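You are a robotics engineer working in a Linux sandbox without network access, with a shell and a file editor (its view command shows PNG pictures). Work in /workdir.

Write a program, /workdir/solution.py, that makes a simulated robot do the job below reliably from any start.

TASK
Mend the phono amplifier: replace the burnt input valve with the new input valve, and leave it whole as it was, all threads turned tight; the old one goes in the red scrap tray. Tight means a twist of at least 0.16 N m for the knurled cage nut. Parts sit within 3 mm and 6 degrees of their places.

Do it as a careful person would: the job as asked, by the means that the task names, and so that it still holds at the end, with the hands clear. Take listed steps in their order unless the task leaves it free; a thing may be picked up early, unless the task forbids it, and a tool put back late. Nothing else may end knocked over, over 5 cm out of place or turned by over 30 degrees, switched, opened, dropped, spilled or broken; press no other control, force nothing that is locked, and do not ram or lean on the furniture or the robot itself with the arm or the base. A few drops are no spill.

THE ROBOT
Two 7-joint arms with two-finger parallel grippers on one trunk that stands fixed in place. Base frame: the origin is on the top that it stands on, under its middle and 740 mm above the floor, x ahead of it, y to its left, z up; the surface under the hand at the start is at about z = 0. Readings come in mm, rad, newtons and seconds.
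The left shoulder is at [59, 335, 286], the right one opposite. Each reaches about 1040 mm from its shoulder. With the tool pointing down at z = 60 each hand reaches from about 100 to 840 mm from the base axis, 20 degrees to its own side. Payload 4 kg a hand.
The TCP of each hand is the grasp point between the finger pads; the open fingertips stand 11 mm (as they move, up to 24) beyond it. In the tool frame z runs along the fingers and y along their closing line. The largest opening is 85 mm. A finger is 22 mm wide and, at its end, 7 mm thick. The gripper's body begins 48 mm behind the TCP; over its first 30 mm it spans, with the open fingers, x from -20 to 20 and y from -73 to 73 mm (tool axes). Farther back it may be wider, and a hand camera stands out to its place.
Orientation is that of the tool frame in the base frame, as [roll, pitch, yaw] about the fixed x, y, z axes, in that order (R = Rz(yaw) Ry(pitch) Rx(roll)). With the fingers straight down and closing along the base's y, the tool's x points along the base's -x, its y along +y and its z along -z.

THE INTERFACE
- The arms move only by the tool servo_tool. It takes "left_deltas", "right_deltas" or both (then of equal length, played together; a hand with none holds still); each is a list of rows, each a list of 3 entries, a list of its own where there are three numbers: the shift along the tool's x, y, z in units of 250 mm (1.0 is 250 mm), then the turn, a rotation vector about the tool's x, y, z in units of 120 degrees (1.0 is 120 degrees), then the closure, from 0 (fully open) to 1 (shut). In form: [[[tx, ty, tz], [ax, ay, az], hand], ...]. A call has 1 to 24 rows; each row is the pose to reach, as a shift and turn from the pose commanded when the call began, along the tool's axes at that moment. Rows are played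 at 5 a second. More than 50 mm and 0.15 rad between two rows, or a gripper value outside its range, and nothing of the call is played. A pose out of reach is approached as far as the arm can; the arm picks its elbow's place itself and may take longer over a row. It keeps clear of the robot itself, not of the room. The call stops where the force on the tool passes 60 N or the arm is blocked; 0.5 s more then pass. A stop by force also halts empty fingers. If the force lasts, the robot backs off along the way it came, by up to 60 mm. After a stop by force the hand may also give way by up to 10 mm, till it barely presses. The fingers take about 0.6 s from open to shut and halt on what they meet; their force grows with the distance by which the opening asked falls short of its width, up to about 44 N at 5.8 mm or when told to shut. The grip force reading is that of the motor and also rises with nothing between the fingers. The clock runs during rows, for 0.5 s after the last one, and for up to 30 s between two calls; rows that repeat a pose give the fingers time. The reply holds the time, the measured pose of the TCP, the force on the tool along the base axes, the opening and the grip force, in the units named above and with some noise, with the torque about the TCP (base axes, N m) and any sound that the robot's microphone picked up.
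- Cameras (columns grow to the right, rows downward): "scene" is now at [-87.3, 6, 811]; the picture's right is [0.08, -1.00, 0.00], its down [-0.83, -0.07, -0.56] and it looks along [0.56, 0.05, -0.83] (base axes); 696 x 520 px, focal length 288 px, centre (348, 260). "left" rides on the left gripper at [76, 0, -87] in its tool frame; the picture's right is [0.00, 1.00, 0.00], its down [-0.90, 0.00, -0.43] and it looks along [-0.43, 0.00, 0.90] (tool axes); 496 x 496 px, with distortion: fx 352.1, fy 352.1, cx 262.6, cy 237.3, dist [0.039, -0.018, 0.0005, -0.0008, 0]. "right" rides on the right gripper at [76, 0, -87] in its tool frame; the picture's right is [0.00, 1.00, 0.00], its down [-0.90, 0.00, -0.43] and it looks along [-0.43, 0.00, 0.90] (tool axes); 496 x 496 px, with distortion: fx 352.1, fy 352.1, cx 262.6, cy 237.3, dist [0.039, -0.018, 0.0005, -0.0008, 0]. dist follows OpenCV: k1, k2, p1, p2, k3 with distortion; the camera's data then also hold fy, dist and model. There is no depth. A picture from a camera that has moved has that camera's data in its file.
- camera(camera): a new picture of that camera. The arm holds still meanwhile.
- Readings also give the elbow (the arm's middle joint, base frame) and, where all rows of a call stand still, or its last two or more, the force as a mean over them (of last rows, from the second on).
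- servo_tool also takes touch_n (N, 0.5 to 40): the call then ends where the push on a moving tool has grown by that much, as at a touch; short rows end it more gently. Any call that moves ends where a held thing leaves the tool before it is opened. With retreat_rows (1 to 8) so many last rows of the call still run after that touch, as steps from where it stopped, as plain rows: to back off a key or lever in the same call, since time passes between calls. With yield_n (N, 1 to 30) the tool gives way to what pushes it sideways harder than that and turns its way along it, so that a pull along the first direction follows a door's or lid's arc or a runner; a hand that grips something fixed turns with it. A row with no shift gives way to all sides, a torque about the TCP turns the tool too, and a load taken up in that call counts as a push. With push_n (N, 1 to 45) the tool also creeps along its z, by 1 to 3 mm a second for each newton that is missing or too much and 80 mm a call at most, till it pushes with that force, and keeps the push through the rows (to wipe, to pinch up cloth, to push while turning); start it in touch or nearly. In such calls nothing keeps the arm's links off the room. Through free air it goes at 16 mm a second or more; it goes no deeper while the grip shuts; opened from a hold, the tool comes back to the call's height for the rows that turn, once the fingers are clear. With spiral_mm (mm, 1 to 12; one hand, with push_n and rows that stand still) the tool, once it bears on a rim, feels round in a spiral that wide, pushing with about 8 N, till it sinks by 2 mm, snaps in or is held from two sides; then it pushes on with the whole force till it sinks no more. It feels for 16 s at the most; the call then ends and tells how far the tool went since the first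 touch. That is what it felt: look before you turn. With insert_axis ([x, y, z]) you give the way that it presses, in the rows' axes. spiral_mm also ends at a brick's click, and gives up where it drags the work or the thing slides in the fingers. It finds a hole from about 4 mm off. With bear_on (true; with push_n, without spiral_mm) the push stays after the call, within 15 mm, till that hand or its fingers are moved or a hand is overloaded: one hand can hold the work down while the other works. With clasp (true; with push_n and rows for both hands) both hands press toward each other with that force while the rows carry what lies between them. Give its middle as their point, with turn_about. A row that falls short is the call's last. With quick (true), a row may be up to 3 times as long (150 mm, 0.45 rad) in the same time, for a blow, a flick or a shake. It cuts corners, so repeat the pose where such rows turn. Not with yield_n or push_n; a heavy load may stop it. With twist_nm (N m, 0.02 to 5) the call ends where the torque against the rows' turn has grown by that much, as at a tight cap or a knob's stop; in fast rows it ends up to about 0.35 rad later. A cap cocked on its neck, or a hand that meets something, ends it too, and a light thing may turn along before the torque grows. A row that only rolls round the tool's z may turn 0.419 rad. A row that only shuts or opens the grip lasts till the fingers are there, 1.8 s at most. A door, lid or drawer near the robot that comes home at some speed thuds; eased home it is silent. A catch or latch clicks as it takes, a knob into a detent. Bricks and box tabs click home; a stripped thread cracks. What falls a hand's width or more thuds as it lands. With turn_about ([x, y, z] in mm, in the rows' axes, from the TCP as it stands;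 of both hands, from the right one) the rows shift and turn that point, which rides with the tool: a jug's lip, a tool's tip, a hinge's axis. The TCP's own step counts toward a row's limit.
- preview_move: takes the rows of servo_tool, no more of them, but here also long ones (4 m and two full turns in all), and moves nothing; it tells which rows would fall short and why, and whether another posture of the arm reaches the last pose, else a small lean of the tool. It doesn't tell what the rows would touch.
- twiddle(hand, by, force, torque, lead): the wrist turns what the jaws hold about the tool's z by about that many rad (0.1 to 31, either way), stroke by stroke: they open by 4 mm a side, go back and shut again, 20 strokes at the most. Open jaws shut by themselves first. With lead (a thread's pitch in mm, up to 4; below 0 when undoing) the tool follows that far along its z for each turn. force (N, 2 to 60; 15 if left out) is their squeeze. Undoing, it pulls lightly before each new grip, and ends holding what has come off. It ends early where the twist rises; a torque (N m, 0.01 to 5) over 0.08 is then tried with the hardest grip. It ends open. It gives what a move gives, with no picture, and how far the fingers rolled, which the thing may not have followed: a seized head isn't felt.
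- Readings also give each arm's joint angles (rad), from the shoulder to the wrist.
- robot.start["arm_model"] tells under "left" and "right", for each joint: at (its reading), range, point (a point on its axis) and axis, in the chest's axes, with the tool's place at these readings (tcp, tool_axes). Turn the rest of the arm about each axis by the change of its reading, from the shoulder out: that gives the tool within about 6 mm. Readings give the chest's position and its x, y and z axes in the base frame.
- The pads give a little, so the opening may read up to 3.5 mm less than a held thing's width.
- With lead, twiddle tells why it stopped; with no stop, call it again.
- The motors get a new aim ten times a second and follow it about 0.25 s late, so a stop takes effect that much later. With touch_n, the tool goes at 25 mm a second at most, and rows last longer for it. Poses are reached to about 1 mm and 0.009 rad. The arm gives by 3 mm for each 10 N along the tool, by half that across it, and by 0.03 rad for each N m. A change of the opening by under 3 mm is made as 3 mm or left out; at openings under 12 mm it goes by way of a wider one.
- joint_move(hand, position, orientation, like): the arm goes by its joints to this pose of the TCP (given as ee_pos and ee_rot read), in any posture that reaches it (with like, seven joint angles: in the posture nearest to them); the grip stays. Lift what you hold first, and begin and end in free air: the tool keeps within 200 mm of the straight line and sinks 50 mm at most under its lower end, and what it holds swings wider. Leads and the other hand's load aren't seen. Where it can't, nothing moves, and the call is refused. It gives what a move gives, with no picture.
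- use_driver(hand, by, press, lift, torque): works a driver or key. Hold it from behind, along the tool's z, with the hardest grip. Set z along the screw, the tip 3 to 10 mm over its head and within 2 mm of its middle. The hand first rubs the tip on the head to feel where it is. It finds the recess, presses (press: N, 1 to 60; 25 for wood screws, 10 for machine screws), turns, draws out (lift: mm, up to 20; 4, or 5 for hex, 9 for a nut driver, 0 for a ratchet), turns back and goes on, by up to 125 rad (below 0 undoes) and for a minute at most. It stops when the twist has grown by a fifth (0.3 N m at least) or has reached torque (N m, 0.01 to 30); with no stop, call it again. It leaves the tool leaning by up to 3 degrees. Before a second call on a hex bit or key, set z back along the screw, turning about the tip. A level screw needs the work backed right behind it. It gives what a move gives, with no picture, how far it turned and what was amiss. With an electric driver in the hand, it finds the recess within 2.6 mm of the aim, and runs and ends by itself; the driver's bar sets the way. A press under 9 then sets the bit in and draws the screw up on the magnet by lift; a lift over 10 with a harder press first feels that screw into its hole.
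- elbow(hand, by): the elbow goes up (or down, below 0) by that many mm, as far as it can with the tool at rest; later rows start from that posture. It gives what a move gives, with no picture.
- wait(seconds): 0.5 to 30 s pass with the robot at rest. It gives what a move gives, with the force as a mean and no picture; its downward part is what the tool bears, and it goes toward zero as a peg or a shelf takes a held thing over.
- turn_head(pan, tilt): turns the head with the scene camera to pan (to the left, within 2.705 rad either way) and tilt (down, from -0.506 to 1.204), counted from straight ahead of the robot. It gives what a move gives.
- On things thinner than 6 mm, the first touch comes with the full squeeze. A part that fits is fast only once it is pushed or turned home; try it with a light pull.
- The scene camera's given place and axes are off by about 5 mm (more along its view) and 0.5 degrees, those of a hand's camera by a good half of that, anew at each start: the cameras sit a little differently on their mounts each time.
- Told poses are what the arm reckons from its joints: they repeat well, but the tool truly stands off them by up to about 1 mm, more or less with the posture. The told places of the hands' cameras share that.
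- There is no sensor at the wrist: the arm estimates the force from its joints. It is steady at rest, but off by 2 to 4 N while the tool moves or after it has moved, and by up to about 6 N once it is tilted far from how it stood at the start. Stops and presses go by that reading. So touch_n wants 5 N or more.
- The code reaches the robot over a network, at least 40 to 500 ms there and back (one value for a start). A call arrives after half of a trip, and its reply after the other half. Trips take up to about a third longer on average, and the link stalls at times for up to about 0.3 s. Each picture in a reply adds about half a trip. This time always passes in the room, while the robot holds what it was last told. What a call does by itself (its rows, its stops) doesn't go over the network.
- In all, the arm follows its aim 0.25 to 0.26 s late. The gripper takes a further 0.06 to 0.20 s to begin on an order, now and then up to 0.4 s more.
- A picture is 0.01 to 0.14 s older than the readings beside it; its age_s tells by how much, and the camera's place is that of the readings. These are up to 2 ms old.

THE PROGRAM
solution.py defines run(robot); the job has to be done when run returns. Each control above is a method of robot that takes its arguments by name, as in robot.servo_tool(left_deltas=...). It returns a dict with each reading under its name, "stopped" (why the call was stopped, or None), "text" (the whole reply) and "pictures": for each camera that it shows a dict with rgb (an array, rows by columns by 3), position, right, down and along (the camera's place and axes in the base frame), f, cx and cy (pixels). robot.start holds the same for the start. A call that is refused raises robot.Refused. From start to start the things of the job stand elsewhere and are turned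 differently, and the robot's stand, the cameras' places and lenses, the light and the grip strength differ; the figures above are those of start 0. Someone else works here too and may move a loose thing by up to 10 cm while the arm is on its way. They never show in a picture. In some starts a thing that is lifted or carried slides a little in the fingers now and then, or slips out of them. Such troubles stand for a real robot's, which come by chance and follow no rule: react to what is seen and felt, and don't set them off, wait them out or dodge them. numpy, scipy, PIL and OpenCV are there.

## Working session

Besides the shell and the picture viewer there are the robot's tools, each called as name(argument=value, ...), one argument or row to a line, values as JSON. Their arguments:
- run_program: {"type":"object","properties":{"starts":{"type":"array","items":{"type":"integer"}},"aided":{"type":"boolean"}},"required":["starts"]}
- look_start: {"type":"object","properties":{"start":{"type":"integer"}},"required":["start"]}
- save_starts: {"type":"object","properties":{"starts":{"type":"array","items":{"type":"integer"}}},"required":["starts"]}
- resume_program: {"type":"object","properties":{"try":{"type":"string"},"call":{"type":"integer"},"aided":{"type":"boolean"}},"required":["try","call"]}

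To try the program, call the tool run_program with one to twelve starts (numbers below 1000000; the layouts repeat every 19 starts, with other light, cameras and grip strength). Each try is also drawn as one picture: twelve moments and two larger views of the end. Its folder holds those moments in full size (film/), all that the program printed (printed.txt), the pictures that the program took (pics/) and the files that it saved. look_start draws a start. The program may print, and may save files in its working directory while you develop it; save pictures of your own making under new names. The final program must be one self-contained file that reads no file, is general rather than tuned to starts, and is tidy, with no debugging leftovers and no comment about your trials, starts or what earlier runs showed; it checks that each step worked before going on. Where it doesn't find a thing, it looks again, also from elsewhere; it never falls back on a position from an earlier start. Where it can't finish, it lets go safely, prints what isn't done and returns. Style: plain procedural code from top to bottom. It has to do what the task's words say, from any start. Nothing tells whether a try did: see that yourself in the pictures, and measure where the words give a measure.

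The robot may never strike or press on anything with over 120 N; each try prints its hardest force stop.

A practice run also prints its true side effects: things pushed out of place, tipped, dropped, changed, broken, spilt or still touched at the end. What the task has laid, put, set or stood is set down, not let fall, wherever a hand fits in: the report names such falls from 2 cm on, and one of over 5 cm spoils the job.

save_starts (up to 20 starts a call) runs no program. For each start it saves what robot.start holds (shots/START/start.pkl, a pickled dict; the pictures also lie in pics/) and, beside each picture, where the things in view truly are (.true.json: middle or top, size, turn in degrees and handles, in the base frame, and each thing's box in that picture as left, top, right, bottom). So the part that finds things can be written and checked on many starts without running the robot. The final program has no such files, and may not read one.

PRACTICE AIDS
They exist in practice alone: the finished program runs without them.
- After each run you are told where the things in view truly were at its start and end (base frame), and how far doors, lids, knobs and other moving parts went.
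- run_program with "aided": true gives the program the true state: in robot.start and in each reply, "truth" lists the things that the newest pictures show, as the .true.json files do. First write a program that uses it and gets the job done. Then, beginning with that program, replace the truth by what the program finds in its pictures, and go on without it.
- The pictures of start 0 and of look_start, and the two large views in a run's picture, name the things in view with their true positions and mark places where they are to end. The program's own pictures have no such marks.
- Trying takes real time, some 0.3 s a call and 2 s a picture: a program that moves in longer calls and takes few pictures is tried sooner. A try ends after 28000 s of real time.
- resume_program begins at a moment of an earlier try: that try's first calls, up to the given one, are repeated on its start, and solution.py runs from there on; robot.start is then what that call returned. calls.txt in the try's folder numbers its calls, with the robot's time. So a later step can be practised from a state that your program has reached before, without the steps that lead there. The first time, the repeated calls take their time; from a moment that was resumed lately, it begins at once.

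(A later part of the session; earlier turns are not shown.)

```bash
cd /workdir/dev; cat p5_job.py
```

```text
# The job

def descend(hand, goal, beyond=0.0):
    """Goes down to a pose, slowly at the end, until it touches; returns how far above the pose it ended."""
    a, b = ends_of(hand, goal)
    over, near, under = (b + [0, 0, dz, 0, 0, 0] for dz in (a[2] - b[2], min(9.0, a[2] - b[2]), -beyond))
    follow(hand, between(a, over, 5) + between(over, near, 20) + between(near, under, 1.6), touch_n=6)
    return tool(hand)[2, 3] - goal[2, 3]


def ease_aside(name, hand, goal):
    """With a finger on something next to a low part, nudges the part away from that; returns the pose reached."""
    others, width = bodies((name,)), WIDTH[kind_of(name)] + 3
    points = hand_points(width)
    lead = sum(side * clearance(apply(goal, points[side * points[:, 1] > 0]), others) for side in (-1, 1))
    if abs(lead) < 2:
        return goal
    shift(hand, (0, 0, 2))
    set_jaws(hand, width)
    for step in np.sign(lead) * np.array([2, 5, 8, 11]):
        move(hand, at_height(goal @ frame(y=step), tool(hand)[2, 3] + 2), 2)
        if descend(hand, goal @ frame(y=step)) < 3:
            break
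    return goal @ frame(y=step)


def grasp(name, hand, grip):
    """Takes hold of a part where it is seen to be; returns the grip that came of it."""
    take_over(hand)
    state["asked"][hand], _ = opening_for(name, state["poses"][name] @ grip, obstacles((name,)))
    planned = state["poses"][name]
    if state["attempt"] > 1:
        state["shunned"].append(planned @ grip)
    travel(hand, planned @ grip @ frame(z=-HOVER))
    spot_part([look(hand)], name)
    pose = state["poses"][name]
    if name not in state["seated"] and (gap(pose, planned)[0] > 12 or gap(pose, planned)[1] > 0.3):
        raise Trouble(f"the {name} has moved")
    goal = pose @ grip
    a, over = ends_of(hand, goal @ frame(z=10 - HOVER))
    follow(hand, between(a, over, 20) + between(over, np.append(goal[:3, 3], over[3:]), 20), touch_n=9)
    low = name not in state["seated"] and (tilt_of(pose) or kind_of(name) == "nut")
    if low and 4 < tool(hand)[2, 3] - goal[2, 3] < 28:
        goal = ease_aside(name, hand, goal)
    if name not in state["seated"] and in_sight(name, tool(hand)) and state["attempt"] % 3 != 2:
        spot_part([look(hand)], name)
    in_hand = inverse(tool(hand)) @ (pose if tilt_of(pose) else state["poses"][name])
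    strayed = np.linalg.norm(middle_of(name, state["poses"][name]) - middle_of(name, pose))
    if gap(tool(hand), goal)[0] > 4 or strayed > (12 if tilt_of(pose) else 5):
        state["shunned"].append(goal)
        raise Trouble(f"the fingers didn't get round the {name}")
    set_jaws(hand, 0)
    if not is_holding(hand, name):
        lose(name, state["poses"][name], "isn't between the fingers")
    return inverse(frame(in_hand[0, 3], 0, in_hand[2, 3]) @ frame(*-inverse(grip)[:3, 3]) @ inverse(grip))


def stroke(hand, turn, **options):
    """Grips the nut, turns it (anticlockwise above 0), lets go and turns back, following the thread."""
    count = int(abs(turn) / 0.41) + 1
    rolls = [frame(yaw=-turn * i / count) for i in range(count + 1)]
    shut, opened = WIDTH["nut"] - 6.5, WIDTH["nut"] + 9
    steps = rolls + [rolls[-1]] + rolls[-2::-1] + [frame(z=-turn * PITCH / (2 * np.pi))]
    return play(hand, steps, [shut] * (count + 1) + [opened] * (count + 2), **options)


def nut_grip(name, hand, roll):
    """The grip on a seated nut that leaves the wrist at this angle."""
    heading = bearing_of(hand, seat(name) @ FLIP) + np.pi + roll
    return frame(z=GRIP_HEIGHT["nut"], yaw=heading - unframe(seat(name))[3]) @ FLIP


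def amp_hand(name):
    """The hand that reaches a part's seat best."""
    return max(state["hands"], key=lambda hand: 0.3 * (hand == state["hand"]) + max(
        reach_merit(hand, seat(name) @ grip) for grip in top_grips(kind_of(name))))


def unscrew(name, hand):
    """Turns the gripped nut until it comes off its thread, and draws it gently off the stud."""
    while state["turns"][name] > 2.9 * STROKE:
        state["turns"][name] -= STROKE
        if stroke(hand, STROKE)["stopped"]:
            raise Trouble(f"the {name} doesn't turn")
    if state["turns"][name]:
        state["turns"][name] = 0.0
        if not any("come off" in call("twiddle", hand=hand, by=-20, lead=-PITCH, force=30)["text"] for _ in range(2)):
            raise Trouble(f"the {name} doesn't come off")
        state["asked"][hand] = 0
    if shift(hand, (0, 0, 7), 1.5, touch_n=10)["stopped"] and is_holding(hand, name):
        state["turns"][name] = STROKE
        raise Trouble(f"the {name} is still on its thread")


def pick(name, choice):
    """Takes a part up with the chosen hand and grip, the first bit slowly."""
    if choice is None:
        raise Trouble(f"no hand can get at the {name}")
    hand, grip = choice[0], grasp(name, *choice)
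    if name in state["seated"] and kind_of(name) == "nut":
        unscrew(name, hand)
    a, b = ends_of(hand, raised(tool(hand), 15 if name in state["seated"] and kind_of(name) != "nut" else 5))
    if name not in state["seated"]:
        note_bare(name)
    state["held"] = {"name": name, "grip": grip}
    state["seated"].discard(name)
    state["poses"].pop(name)
    state["spots"].pop(name, None)
    follow(hand, between(a, b, 2.5) + between(b, b + [0, 0, 20, 0, 0, 0], 10))
    check_load()


def pick_from_above(name, onward=lambda hand, grip: 1.0):
    if name in state["seated"] and kind_of(name) == "nut":
        pick(name, (amp_hand(name), nut_grip(name, amp_hand(name), -STROKE / 2)))
    else:
        pick(name, choose_grip(name, top_grips(kind_of(name)), onward))


def straight_grip(name):
    """A grip on a lying part that leaves the camera a steep view; off its middle or aslant where room is short."""
    kind, choice = kind_of(name), None
    for offset, roll, room in ((0, 0, 2), (7, 0, 1), (14, 0, 0), (0, 0.3, 0), (7, 0.3, 0), (14, 0.3, -1), (0, 0, -3)):
        grips = [frame(yaw=side * roll) @ side_grip(kind, heading, lean, LYING, end * offset) @ frame(z=-16 * roll)
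                 for heading in (np.pi, 0) for lean in (0, 0.3, 0.55) for end in (-1, 1) for side in (-1, 1)]
        choice = choice or choose_grip(name, grips, lambda _, grip: max(-grip[2, 0], 0.3) - abs(grip[2, 2]) / 2, room)
    return choice


def slanted_grips(kind, tilt):
    """Grips on a fallen part that still lean little enough when it is a quarter turn nearer to upright."""
    if tilt == UPSIDE_DOWN:
        return [side_grip(kind, heading, 0.9, tilt) for heading in np.arange(12) * np.pi / 6]
    return [side_grip(kind, np.pi, lean) for lean in (0.8, 0.9)]


def grip_on_fallen(name):
    """A grip that can stand a part up or, where there is no room for that, one that can bring it into the open."""
    kind, tilt = kind_of(name), tilt_of(state["poses"][name])
    choice = choose_grip(name, slanted_grips(kind, tilt), least_room=3) if tilt else None
    if kind != "nut":
        return choice or straight_grip(name)
    for lean, offset, room in ((0, 0, 2), (0, 6, 1), (0.3, 7, -1)):
        grips = [side_grip(kind, heading, side * lean, tilt, side * offset)
                 for side in (-1, 1) for heading in np.arange(24) * np.pi / 12]
        choice = choice or choose_grip(name, grips, least_room=room)
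    return choice


def release(pose):
    """Lets go of the held part, notes where it is left and backs the hand off."""
    hand, name = state["hand"], state["held"]["name"]
    set_jaws(hand, opening_for(name, tool(hand), obstacles())[0])
    state["held"], state["poses"][name] = None, pose
    move(hand, tool(hand) @ frame(z=-HOVER), 15)


def set_down(pose, leeway=4.0):
    """Carries the held part to a pose on a level surface and leaves it there."""
    hand, held = state["hand"], state["held"]
    travel(hand, raised(pose @ held["grip"], 25))
    view = check_load()
    if ground_under(pose[:3, 3]) == TRAY_FLOOR and measure([view], "tray", state["poses"]["tray"])[1] < 0.4:
        raise Trouble("the tray isn't where it was")
    short = descend(hand, pose @ held["grip"], 8)
    check_grip()
    if short > leeway + min(2 * state["attempt"], 6):
        state["shunned"].append(pose)
        raise Trouble(f"the {held['name']} didn't come down on its place")
    shift(hand, (0, 0, 1.0))
    release(pose)


def fetches_after(name, tilt):
    """Lists of (hand, grip) pairs to take the held part up again from a tilt, the best list first."""
    kind, grip = kind_of(name), state["held"]["grip"]
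    if tilt:
        return [[(hand, other) for hand in state["hands"]]
                for other in (slanted_grips(kind, tilt)[0], side_grip(kind, np.pi, 0, tilt))]
    if kind == "valve" or (kind in ROUND and grip[2, 2] > -0.98):
        return [[(amp_hand(name), other) for other in top_grips(kind)[::6]]]
    return [[(state["hand"], grip)]]


def put_aside():
    """Puts the held part on the board, as nearly upright as its grip allows, where it can be taken again."""
    hand, name, grip = state["hand"], state["held"]["name"], state["held"]["grip"]
    kind = kind_of(name)
    if grip[2, 2] < -0.45:
        set_places_aside()
    for tilt in TILTS[kind]:
        rest = resting(kind, tilt) @ frame(yaw=-np.arctan2(-grip[1, 2], -grip[0, 2]) if tilt else 0)
        settle = inverse(rest) @ resting(kind, tilt_of(rest))
        for fetches in fetches_after(name, tilt_of(rest)):
            pose = choose_spot(name, hand, grip, rest, [(other, settle @ next_grip) for other, next_grip in fetches])
            if pose is not None:
                set_down(pose)
                state["poses"][name] = pose @ settle
                spot_part([look(hand)], name)
                return
    raise Trouble(f"there is no room for the {name}")


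def is_ready(name):
    """Whether a part stands so that it can be taken from above."""
    if tilt_of(state["poses"][name]):
        return False
    return kind_of(name) != "nut" or name in state["seated"] or bool(choose_grip(name, top_grips("nut"), least_room=0))


def stand_up(name):
    """Sees to it that a part stands ready, turning it over on the board as often as that takes."""
    for turns in range(6):
        if state["held"]:
            put_aside()
        if is_ready(name):
            return
        if turns > 1:
            state["shunned"].append(state["poses"][name])
        pick(name, grip_on_fallen(name))
    raise Trouble(f"the {name} can't be stood up")


def remove(name):
    """Takes a part off the amplifier, or from where it fell, and puts it on a place of its own."""
    if not state["held"] and (name in state["seated"] or name not in state["spots"]):
        if is_ready(name):
            pick_from_above(name)
        else:
            pick(name, grip_on_fallen(name))
    if state["held"]:
        put_aside()


def clear_off(name):
    """Takes a nut off the amplifier; one that has fallen on the chassis waits until the cage is out of the way."""
    lowest = seat("cage")[2, 3] if "cage" in state["seated"] else CHASSIS_TOP
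    if state["held"] or (name in state["poses"] and middle_of(name, state["poses"][name])[2] > lowest):
        remove(name)


def is_hemmed_in(name):
    """Whether the cage may be what keeps a fallen nut from being seen or taken."""
    if name in state["poses"] and name not in state["seated"]:
        return ground_under(middle_of(name, state["poses"][name])) == CHASSIS_TOP
    return name in state["lost"]


def in_tray(name):
    return name in state["poses"] and ground_under(middle_of(name, state["poses"][name])) == TRAY_FLOOR


def scrap(name):
    """Lays a valve in the tray, leaning as far as the grip allows so that it settles on its side."""
    if in_tray(name):
        return
    if not state["held"]:
        pick(name, straight_grip(name) if tilt_of(state["poses"][name]) else choose_grip(name, top_grips("valve")))
    hand, grip, options = state["hand"], state["held"]["grip"], []
    for yaw in np.arange(0, 2 * np.pi, np.pi / 12):
        for lean, height in ((np.pi / 2, 10.3), (0.75, 4.1), (0.55, 3.1)):
            for spin in np.arctan2(grip[0, 1], grip[1, 1]) + np.array([0, np.pi]):
                level = at_height(state["poses"]["tray"], TRAY_FLOOR) @ frame(yaw=yaw)
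                pose = level @ frame(-26, 0, height, pitch=lean) @ frame(z=HEIGHT["valve"], yaw=spin)
                if (pose @ grip)[2, 2] < -0.6 and reach_merit(hand, pose @ grip) > 0:
                    options.append((reach_merit(hand, pose @ grip) + lean + 0.2 * abs(np.cos(yaw)), (pose, level)))
    choice = best_option(options, lambda option: clearance(apply(option[0] @ grip, hand_points(36)), obstacles()) / 11)
    if choice is None:
        raise Trouble("the tray is out of reach")
    set_down(choice[0], 9.0)
    state["poses"][name] = choice[1] @ frame(yaw=np.pi) @ resting("valve", LYING)
    spot_part(view_of(at_height(choice[1], TRAY_FLOOR)[:3, 3], 190), name, 40.0)
    if not in_tray(name):
        raise Trouble(f"the {name} isn't in the tray")


def seatings(name, hand, grip):
    """(merit, turn) for the ways in which a part so held goes on its seat; best is the way it sat."""
    kind = kind_of(name)
    headings = [place_of(nut_grip(name, hand, STROKE / 2))[3]] if kind == "nut" else [0, np.pi]
    turns = [wrap(heading - place_of(grip)[3]) for heading in headings]
    turns = [turn if kind in ROUND else np.pi * round(turn / np.pi) for turn in turns]
    return [(reach_merit(hand, seat(name) @ frame(yaw=turn) @ grip)
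             * (1 if abs(turn) < 0.1 or kind in ("nut", "valve") else 0.05), turn) for turn in turns]


def line_up(name, heights):
    """Brings the held part over its seat, looking at both from each height; returns the tool's pose for the seat."""
    hand, held = state["hand"], state["held"]
    turn = frame(yaw=max(seatings(name, hand, held["grip"]))[1])
    travel(hand, raised(seat(name) @ turn @ held["grip"], heights[0]))
    for height in heights:
        if height != heights[0] and descend(hand, raised(seat(name) @ turn @ held["grip"], height)) > 3:
            raise Trouble(f"the {name} met something on the way to its seat")
        view = check_load()
        if not track_amp([view], 1.5) and height == heights[0]:
            raise Trouble("the amplifier isn't where it was")
        if kind_of(name) == "valve" and height == heights[0]:
            pose, quality = measure([view], "socket", state["poses"]["amp"], 1.5)
            if quality < CLEAR:
                raise Trouble("the socket isn't free")
            place_amp(pose)
    return seat(name) @ turn @ held["grip"]


def push_until_snap(hand, home, forces):
    """Pushes straight down, harder each time, toward the height at which the work would be home."""
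    for force in forces:
        if not state["snapped"]:
            a, b = ends_of(hand, at_height(tool(hand), home - 0.3 * force - 2))
            push = force - max(reading(hand, "force")[2] - 3, 0)
            follow(hand, between(a, b, 1.2), touch_n=float(np.clip(push, 8, 40)))


def plug_in(name, goal):
    """Pushes the held valve into its socket, trying a little to each side if its pins bear on the rim."""
    hand = state["hand"]
    for x, y in ((0, 0), (-1.5, 0), (1.5, 0), (0, -1.2), (0, 1.2)):
        if x or y:
            shift(hand, (0, 0, 16), 5)
            descend(hand, goal @ frame(x, y))
        push_until_snap(hand, goal[2, 3], (20, 32, 44)[:1 + state["attempt"]])
        if state["snapped"]:
            return
    raise Trouble(f"the {name} doesn't snap in")


def press_down(name):
    """Presses a part home with the fingertips, as it would slide between the pads."""
    hand, top = state["hand"], tool(state["hand"]).copy()
    top[:3, 3] = seat(name)[:3, 3] - tip_reach(10) * top[:3, 2]
    set_jaws(hand, 10)
    descend(hand, top, 3)
    for force in (20, 32, 45):
        if not state["snapped"]:
            play(hand, [EYE] * 7, push_n=force)
    move(hand, raised(top, 40), 10)
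    set_jaws(hand, WIDTH[kind_of(name)] + 16)


def screw_on(name):
    """Starts the held nut on its stud, runs it down and turns it tight."""
    hand = state["hand"]
    stroke(hand, -STROKE, push_n=6)
    state["held"], state["turns"][name] = None, STROKE
    state["seated"].add(name)
    track_amp([look(hand)], 1.5)
    move(hand, raised(seat(name) @ nut_grip(name, hand, STROKE / 2), (THREAD - STROKE) * PITCH / (2 * np.pi)))
    while state["turns"][name] < THREAD - 2 * STROKE:
        if stroke(hand, -STROKE, twist_nm=0.3)["stopped"]:
            break
        state["turns"][name] += STROKE
    for _ in range(5):
        if "rose to the torque" in call("twiddle", hand=hand, by=20, lead=PITCH, force=15, torque=TIGHT)["text"]:
            call("twiddle", hand=hand, by=0.5, lead=PITCH, force=15, torque=LAST_NIP)
            state["asked"][hand] = WIDTH["nut"] + 12
            move(hand, raised(tool(hand), HOVER), 15)
            return
    raise Trouble(f"the {name} doesn't get tight")


def refit(name):
    kind = kind_of(name)
    if not state["held"] or state["held"]["grip"][2, 2] > -0.9 or state["attempt"] % 2 == 0:
        stand_up(name)
        pick_from_above(name, lambda hand, grip: max(seatings(name, hand, grip))[0])
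    hand = state["hand"]
    goal = line_up(name, APPROACH[kind])
    state["snapped"] = False
    short = descend(hand, goal, 3)
    for width in (2.5, 4):
        if short > FIRST_TOUCH[kind]:
            play(hand, [EYE] * 2, push_n=8, spiral_mm=width)
            short = tool(hand)[2, 3] - goal[2, 3]
    check_grip()
    if short > FIRST_TOUCH[kind] + 2:
        raise Trouble(f"the {name} doesn't go down on its seat")
    if kind == "valve":
        plug_in(name, goal)
    if kind == "nut":
        screw_on(name)
    else:
        state["seated"].add(name)
        release(seat(name))
    if kind == "shield" and not state["snapped"]:
        press_down(name)
        if not state["snapped"]:
            raise Trouble(f"the {name} doesn't snap on")
    spot_part([look(hand)], name)
    height = state["poses"][name][2, 3] - seat(name)[2, 3]
    if height > 2.5 or (kind in ("cage", "bar") and state["attempt"] < 2 and (height + short) / 2 > 0.9):
        raise Trouble(f"the {name} sits too high")


def get_bearings():
    """Finds the board, the amplifier and the tray, and sets both hands' cameras by the amplifier."""
    overview(*((0.0, 1.0), (0.3, 0.9), (-0.3, 0.9), (0.0, 0.8))[state["attempt"] % 4])
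    distance = {hand: gap(frame(*SHOULDER[hand]), state["poses"]["tray"])[0] for hand in HANDS}
    for hand in sorted(HANDS, key=lambda hand: -abs(distance[hand] - 520)):
        if hand not in state["hands"]:
            calibrate(hand)
    if not state["hands"]:
        raise Trouble("no hand can get at the amplifier")


def recover(name):
    """Gets the working hand clear, has a fresh look at the bench and puts back large parts that have been moved."""
    hand = state["hand"]
    if not state["held"]:
        set_jaws(hand, min(max(reading(hand, "width") + 10 * (reading(hand, "gripper_force") > 8), 15), FULL_WIDTH))
    if tool(hand)[2, 3] < 200:
        shift(hand, (0, 0, 40), 8)
    if state["held"]:
        check_load()
    if name in state["lost"]:
        return
    views = survey()
    if state["held"] and state["held"]["name"] != name:
        put_aside()
    for other in COVERS:
        if other == name or other in state["seated"] or state["held"]:
            continue
        if other in state["poses"] and measure(views, other, state["poses"][other])[1] < CLEAR:
            forget(other, state["poses"][other])
        if locate(other) and state["attempt"] % 3 == 2:
            remove(other)


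def let_go():
    """Leaves whatever is still held on the bench and takes both hands out of the way."""
    def lower_and_open():
        descend(state["hand"], at_height(tool(state["hand"]), 30))
        release(held_pose())

    for action in (put_aside, put_aside, lower_and_open, lambda: retire("left"), lambda: retire("right")):
        try:
            if state["held"] or action not in (put_aside, lower_and_open):
                action()
        except (Trouble, state["robot"].Refused) as trouble:
            print(trouble)


def run(robot):
    state.clear()
    state.update({"robot": robot, "reading": {}, "tool": {}, "asked": {hand: FULL_WIDTH for hand in HANDS},
                  "mount": {camera: EYE for camera in HANDS + ("scene",)}, "board tint": {}, "skins": {},
                  "hands": [], "hand": "left", "held": None, "snapped": False, "attempt": 0,
                  "surroundings": [box(EYE, (-900, 1200), (-900, 900), (0, 300))],
                  "poses": {}, "spots": {}, "shunned": [], "lost": {"new valve": None},
                  "seated": set(SEATS) - {"new valve"}, "turns": {nut: THREAD for nut in NUTS}})
    note_readings(robot.start)
    undoing = [("undo", clear_off, name) for name in NUTS]
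    clearing = [("clear away", clear_off, name) for name in NUTS]
    opening = [("put aside", remove, name) for name in COVERS]
    closing = [("fit", refit, name) for name in (NUTS + COVERS)[::-1]]
    steps = [("find", None, "amplifier"), ("stand up", stand_up, "new valve"), *undoing, *opening, *clearing,
             ("scrap", scrap, "burnt valve"), ("fit", refit, "new valve"), *closing]
    reopening = [*undoing, opening[0], *clearing, *closing[2:]]
    while steps and state["attempt"] < 8:
        _, action, name = steps[0]
        if action is refit and name in NUTS and state["attempt"] > 2 and reopening and is_hemmed_in(name):
            steps, reopening, state["attempt"] = reopening, [], 1
            continue
        try:
            if action is None:
                get_bearings()
            else:
                if state["attempt"]:
                    recover(name)
                if not locate(name) and action is not clear_off:
                    raise Trouble(f"the {name} isn't to be seen")
                action(name)
            steps, state["attempt"] = steps[1:], 0
        except (Trouble, robot.Refused) as trouble:
            print(f"Trying again: {trouble}")
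            state["attempt"] += 1
    let_go()
    print("Not done: " + ", ".join(f"{verb} the {name}" for verb, _, name in steps) if steps else "The job is done.")
```

```bash
cd /workdir/dev; cat ../runs/041_start83/printed.txt | head -30; ls ../runs/041_start83 ../runs/042_start83 | head -40; cat off.py plan.py; cat /tmp/map.py; cat hooks.py 2>/dev/null | head -80; ls
```

```text
Trying again: there is no room for the cage
Trying again: there is no room for the cage
Trying again: there is no room for the cage
Trying again: there is no room for the cage
Trying again: there is no room for the cage
Trying again: there is no room for the cage
Trying again: there is no room for the cage
Trying again: there is no room for the cage
there is no room for the cage
there is no room for the cage
Not done: put aside the cage, put aside the bar, put aside the shield, clear away the first nut, clear away the second nut, scrap the burnt valve, fit the new valve, fit the shield, fit the bar, fit the cage, fit the second nut, fit the first nut
../runs/041_start83:
calls.txt
film
film.png
pics
printed.txt
solution.py

../runs/042_start83:
calls.txt
film
film.png
log.txt
pics
printed.txt
solution.py
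st0014.pkl
st0020.pkl
st0024.pkl
st0028.pkl
st0031.pkl
st0035.pkl
st0047.pkl
st0051.pkl
st0055.pkl
st0058.pkl
st0062.pkl
st0066.pkl
st0070.pkl
st0074.pkl
st0078.pkl
st0082.pkl
st0086.pkl
st0089.pkl
st0091.pkl
st0094.pkl
st0098.pkl
st0103.pkl
st0117.pkl
st0119.pkl
import sys,glob,pickle,json,os
import numpy as np, cv2
_d='/workdir/dev'
for _p in sorted(glob.glob(_d+'/p[0-9]_*.py')): exec(compile(open(_p).read(),_p,'exec'))
state['mount']={k:np.eye(4) for k in ('scene','left','right')}
STARTS=[1,2,3,4,5,6,8,9,10,13,15,16]
def load(f,width=None):
    b=f[:-4]; rgb=cv2.imread(b+'.png')[:,:,::-1]
    if os.path.exists(b+'.pkl'):
        d=pickle.load(open(b+'.pkl','rb')); P=d['pic']; r=d['r']; cam=os.path.basename(b).split('_')[1]
    else:
        P=json.load(open(b+'.json')); P={k:(np.array(v) if isinstance(v,list) else v) for k,v in P.items()}; r={}; cam=b.split('_')[-1]
    P['rgb']=rgb
    v=make_view(cam,P,width or r.get(cam+'_width',85)); v['r']=r; v['raw']=rgb.copy(); v['name']=b
    return v
def T_(v,name,k=0):
    L=[t for t in v['r'].get('truth',[]) if t['name']==name and 'centre' in t]
    return L[k] if len(L)>k else None
def TF(t,z=0): return frame(*t['centre'][:2],z,np.radians(t['yaw']))
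def px(v,pts): return to_pixels(v,apply(inverse(camera_pose(v)),np.atleast_2d(pts)))
def draw(v,pts,sc=2,img=None,col=(0,255,255)):
    if img is None: img=cv2.resize(v['raw'][:,:,::-1],None,fx=sc,fy=sc,interpolation=cv2.INTER_CUBIC)
    for p in px(v,pts): cv2.circle(img,tuple(int(x) for x in np.round(((p+.5)*sc-.5)*16)),12,col,-1,cv2.LINE_AA,4)
    return img
def sheet(ims,cols,fn='/tmp/m.png'):
    h=max(i.shape[0] for i in ims); w=max(i.shape[1] for i in ims)
    W=np.zeros((h*((len(ims)+cols-1)//cols),w*cols,3),np.uint8)
    for k,i in enumerate(ims):
        if i.ndim==2: i=cv2.cvtColor(i,cv2.COLOR_GRAY2BGR)
        W[h*(k//cols):h*(k//cols)+i.shape[0],w*(k%cols):w*(k%cols)+i.shape[1]]=i
    cv2.imwrite(fn,W)
def u8(rgb): return np.ascontiguousarray((np.clip(rgb,0,1)*255).astype(np.uint8)[:,:,::-1])
def rr(v,n=1): return np.round(np.asarray(v,float),n).tolist()
def TS(s,name):
    for f in sorted(glob.glob(f'{_d}/../runs/010_start{s}/s*.pkl')):
        for t in pickle.load(open(f,'rb'))['r']['truth']:
            if t['name']==name and 'centre' in t: return t
def at(run,n):
    """Restores the program's state at a picture and returns the view."""
    run=f'/workdir/runs/{run}'
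    st=sorted(glob.glob(run+'/st*.pkl')); ps=[p for p in sorted(glob.glob(run+'/pics/*.png'),key=lambda p:int(os.path.basename(p).split('_')[0])) if not os.path.basename(p).startswith('000')]
    k=[int(s[-8:-4]) for s in st].index(n); d=pickle.load(open(st[k],'rb')); state.update(d); state.setdefault('skins',{})
    cam=d['camera']; v=load(ps[k],d['width'].get(cam,85)); v['truth']=d['truth']; v['load']=[]
    if cam!='scene':
        state['tool'][cam]=v['told']@inverse(CAMERA_MOUNT); v['load']=placed(tool(cam),load_boxes(cam))
    return v
def crop(v,centre,pts,r=55,sc=4):
    c=px(v,centre)[0].astype(int); im=draw(v,pts,sc); im=cv2.copyMakeBorder(im,*[r*sc]*4,0)
    return im[c[1]*sc:(c[1]+2*r)*sc,c[0]*sc:(c[0]+2*r)*sc][::-1,::-1].copy()
import off; from off import *
import time
G=vars(off)
def truth(s):
    out={}
    for c in ['scene','left','right']:
        for t in json.load(open(f'../shots/{s}/pics/000_{c}.true.json'))['things']:
            if 'size' in t: out[t['name']]=(np.array(t.get('centre',t.get('top'))),np.radians(t['yaw']))
    if 'new input valve' not in out:
        t=TS(s,'new input valve'); out['new input valve']=(np.array(t['centre']),np.radians(t['yaw']))
    return out
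def setup(s,valve=None):
    t=truth(s); state.clear()
    state.update({"reading": {}, "tool": {}, "skins": {}, "hands": [], "hand": "left", "held": None,"asked": {h: 85 for h in HANDS}, "poses": {}, "spots": {}, "shunned": [], "lost": {},"seated": set(SEATS) - {"new valve"}})
    c,y=t['beige work board']; place_board(frame(*c[:2],0,y)); c,y=t['red scrap tray']; state['poses']['tray']=frame(*c[:2],0,y)
    c,y=t['phono amplifier chassis']; place_amp(frame(*c[:2],0,y)@frame(0,-22.5))
    for i,u in enumerate((-230,-170,170,230)):
        P=state['board']@frame(u,-105)
        if clearance(skin(placed(P,SHAPES['block'])),bodies())>0: state['poses'][f'{i} block']=P
    d={h: gap(frame(*SHOULDER[h]), state["poses"]["tray"])[0] for h in HANDS}
    for h in sorted(HANDS, key=lambda h: -abs(d[h] - 520)):
        if viewpoint(h,apply(state['poses']['amp'],(0,15,110)),290) is not None: state['hands'].append(h); state['hand']=h
    x,y=np.meshgrid(np.arange(-180,181)*2.,np.arange(-80,81)*2.); pts=apply(state['board'],np.column_stack([x.ravel(),y.ravel(),np.full(x.size,15.)]))
    bare=~hidden(pts,pts.mean(0)+[0,0,3000],bodies(),3).reshape(x.shape)
    state['bare']=bare
    c,y=valve or t['new input valve']; state['poses']['new valve']=frame(*c[:2],ground_under(c),y+np.pi/2)@resting('valve',LYING)
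OUT=[]
def pick(name,choice):
    if choice is None: raise Trouble('no hand '+name)
    h,g=choice; P=state['poses'][name]
    OUT.append('%s:%s%.1f/%.0f'%(name[:3],h[0].upper(),reach_merit(h,P@g),opening_for(name,P@g,obstacles((name,)))[1])+('~%.0f'%np.degrees(np.arccos(-(P@g)[2,2])) if tilt_of(P) else ''))
    state['hand']=h; state['held']={'name':name,'grip':g}; state['seated'].discard(name); state['poses'].pop(name); state['spots'].pop(name,None)
def set_down(pose,leeway=0):
    OUT[-1]+='>%.1f'%reach_merit(state['hand'],pose@state['held']['grip'])+('L' if tilt_of(pose) else ''); state['poses'][state['held']['name']]=pose; state['held']=None
def refit(name):
    stand_up(name); pick_from_above(name, lambda hand, grip: max(seatings(name, hand, grip))[0])
    OUT[-1]+='=%.1f'%max(seatings(name,state['hand'],state['held']['grip']))[0]; state['held']=None; state['seated'].add(name); state['poses'][name]=seat(name)
G.update(look=lambda *a:None,view_of=lambda *a:None,pick=pick,set_down=set_down,spot_part=lambda *a:None)
def whole(s,valve=None,only=False):
    setup(s,valve); OUT.clear(); t=time.time(); covers = ["first nut", "second nut", "cage", "bar", "shield"]
    try:
        stand_up('new valve')
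        if not only:
            for n in covers: remove(n)
            scrap('burnt valve')
            for n in ['new valve']+covers[::-1]: refit(n)
    except Trouble as e: OUT.append('!!!!! '+str(e))
    print(s,len(state['hands']),' '.join(OUT),'%.0fs'%(time.time()-t),flush=True)
if __name__=='__main__':
    for s in map(int,sys.argv[1:]): whole(s)
import sys; sys.path[:0]=['/workdir/dev']
from off import *
def boardmap():
    im=cv2.cvtColor((state['bare']*200+30).astype(np.uint8),cv2.COLOR_GRAY2BGR); im=cv2.copyMakeBorder(cv2.resize(im,None,fx=2,fy=2,interpolation=0),40,40,40,40,0)
    def poly(shapes,col):
        for T,h in shapes:
            c=np.array([[x,y,z] for x in(-1,1) for y in(-1,1) for z in(-1,1)])*h
            p=apply(inverse(state['board'])@T,c)[:,:2]+BOARD_HALF+40
            cv2.polylines(im,[cv2.convexHull(p.astype(np.int32))],True,col,1)
    poly(bodies(),(0,0,255))
    for s in state['spots'].values(): poly(s['body'],(255,0,0))
    return im[::-1]
if __name__=='__main__':
    ims=[]
    for a in sys.argv[1:]:
        r,n=a.split(':'); st=sorted(glob.glob(f'/workdir/runs/{r}/st*.pkl')); n=min((int(s[-8:-4]) for s in st),key=lambda k:abs(k-int(n)))
        at(r,n); im=boardmap().copy(); cv2.putText(im,f'{r}:{n}',(3,14),0,.5,(0,255,255),1); ims.append(im)
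    sheet(ims,2)


# ---------------- development hooks ----------------
import pickle, time, traceback, copy, sys
_LOG=open('log.txt','w'); _N={'call':0,'depth':0,'q':[],'truth':{}}
def _r(v,n=1): return np.round(np.asarray(v,float),n).tolist()
def _P(T):
    u=unframe(T); return '%s%s'%(_r(u[:3]),_r(np.degrees(u[3:])))
def _f(v):
    if isinstance(v,np.ndarray): return (_P(v@FLIP)+'^' if v[2,2]<-0.2 else _P(v)) if v.shape==(4,4) else str(_r(v,3 if v.size>3 else 1))
    if isinstance(v,dict): return 'view' if 'told' in v else '{}'
    if isinstance(v,(list,tuple)): return '('+','.join(_f(x) for x in v[:4])+(',..' if len(v)>4 else '')+')'
    if isinstance(v,float): return '%.2f'%v
    return str(v)[:40]
def log(*a): print(' '*_N['depth']+' '.join(str(x) for x in a),file=_LOG,flush=True)
_call=call
def call(control,**k):
    r=_call(control,**k); _N['call']+=1
    for t in r.get('truth',[]):
        if 'centre' in t: _N['truth'].setdefault(t['name'],[])
    for n in {t['name'] for t in r.get('truth',[]) if 'centre' in t}: _N['truth'][n]=[t for t in r['truth'] if t['name']==n and 'centre' in t]
    if control=='camera':
        pickle.dump({k_:v for k_,v in state.items() if k_ not in('robot','skins','reading')}|{'width':{h:reading(h,'width') for h in HANDS},'truth':r.get('truth'),'camera':k['camera']},open('st%04d.pkl'%_N['call'],'wb'))
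        log('#%d'%_N['call'],'camera',k['camera'])
    else:
        h=k.get('hand') or ('left' if 'left_deltas' in k else 'right')
        ex=[l[:230] for l in r['text'].split('\n') if l and not l.startswith(('left_','right_','clock','chest','head pan')) and 'joints allow' not in l]
        log('#%d'%_N['call'],'t%.0f'%r['clock'],control[:5],h[0],len(k.get(h+'_deltas',[])),{a:b for a,b in k.items() if 'deltas' not in a and a not in('hand','position','orientation','like')} or '',_P(tool(h)@FLIP),'F',r[h+'_force'],'Tz',r[h+'_wrist_torque'][2],'w',r[h+'_width'],'g',r[h+'_gripper_force'],'q',_r(r[h+'_joint angles'][2::2]),'el%.0f'%np.degrees(np.arcsin(min(1,(r[h+'_elbow'][2]-286)/421))),ex or '')
    return r
def _wrap(name,pre=True):
    f=globals()[name]
    def g(*a,**k):
        if pre: log('>',name,*[_f(x) for x in a]); _N['depth']+=1
        t=time.process_time()
        if name=='best_match': _N['mute']=1; _N['qq']=[]
        if name=='check_load': _N['q']=[]
        try: r=f(*a,**k)
        except Trouble as e:
            if not hasattr(e,'seen'): log('!! Trouble',e); e.seen=1
            raise
        finally:
            if pre: _N['depth']-=1
        dt=time.process_time()-t
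        if name in('best_match',): _N['mute']=0
        if _N.get('mute') or name=='fit': pass
        elif not pre: log('=',name,*[_f(x) for x in a if isinstance(x,str)],_f(r),'cpu%.1f'%dt if dt>1 else '','q%.2f'%max(_N['qq']+[0]) if name=='best_match' else '')
        elif r is not None and name!='check_load' and name!='survey': log('<',name,_f(r))
        if name=='check_load' and state['held']: log('  in hand',_P(inverse(state['held']['grip']@FLIP)),'q%.2f n%d'%(max(_N['q']),len(_N['q'])))
        if name=='fit': _N['q'].append(r[1]); _N.setdefault('qq',[]).append(r[1])
        return r
    globals()[name]=g
for _n in 'overview calibrate survey find_part spot_part check_load grasp pick release set_down stand_up unscrew remove scrap refit descend recover let_go plug_in press_down screw_on ease_aside'.split():
    if _n in globals(): _wrap(_n)
for _n in 'measure search choose_grip choose_spot fit match_lying match_standing best_match likely_places match_seated'.split(): _wrap(_n,False)
_run=run
def run(robot):
    try: _run(robot)
    except Exception as e:
        log(traceback.format_exc()); print('EXC',repr(e)[:200])
    log('mounts',{h:_P(m) for h,m in state['mount'].items()})
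build.sh
cal.pkl
cal0.pkl
cal2.pkl
dbg.py
e1.py
e2.py
e3.py
ed.py
hooks.py
lg.sh
lib0.py
mont.py
off.py
old
p1_motion.py
p2_vision.py
p3_models.py
p4_world.py
p5_job.py
pic.py
plan.py
res.py
t1.py
t10.py
t11.py
t12.py
t13.py
t14.py
t15.py
t16.py
t17.py
t18.py
t19.py
t2.py
t20.py
t21.py
t22.py
t23.py
t24.py
t25.py
t26.py
t27.py
t3.py
t30.py
t31.py
t32.py
t33.py
t34.py
t4.py
t40.py
t41.py
t5.py
t50.py
t51.py
t52.py
t53.py
t54.py
t55.py
t56.py
t57.py
t58.py
t59.py
t6.py
t60.py
t61.py
t62.py
t7.py
t8.py
t9.py
tr.py
xb.sh
```

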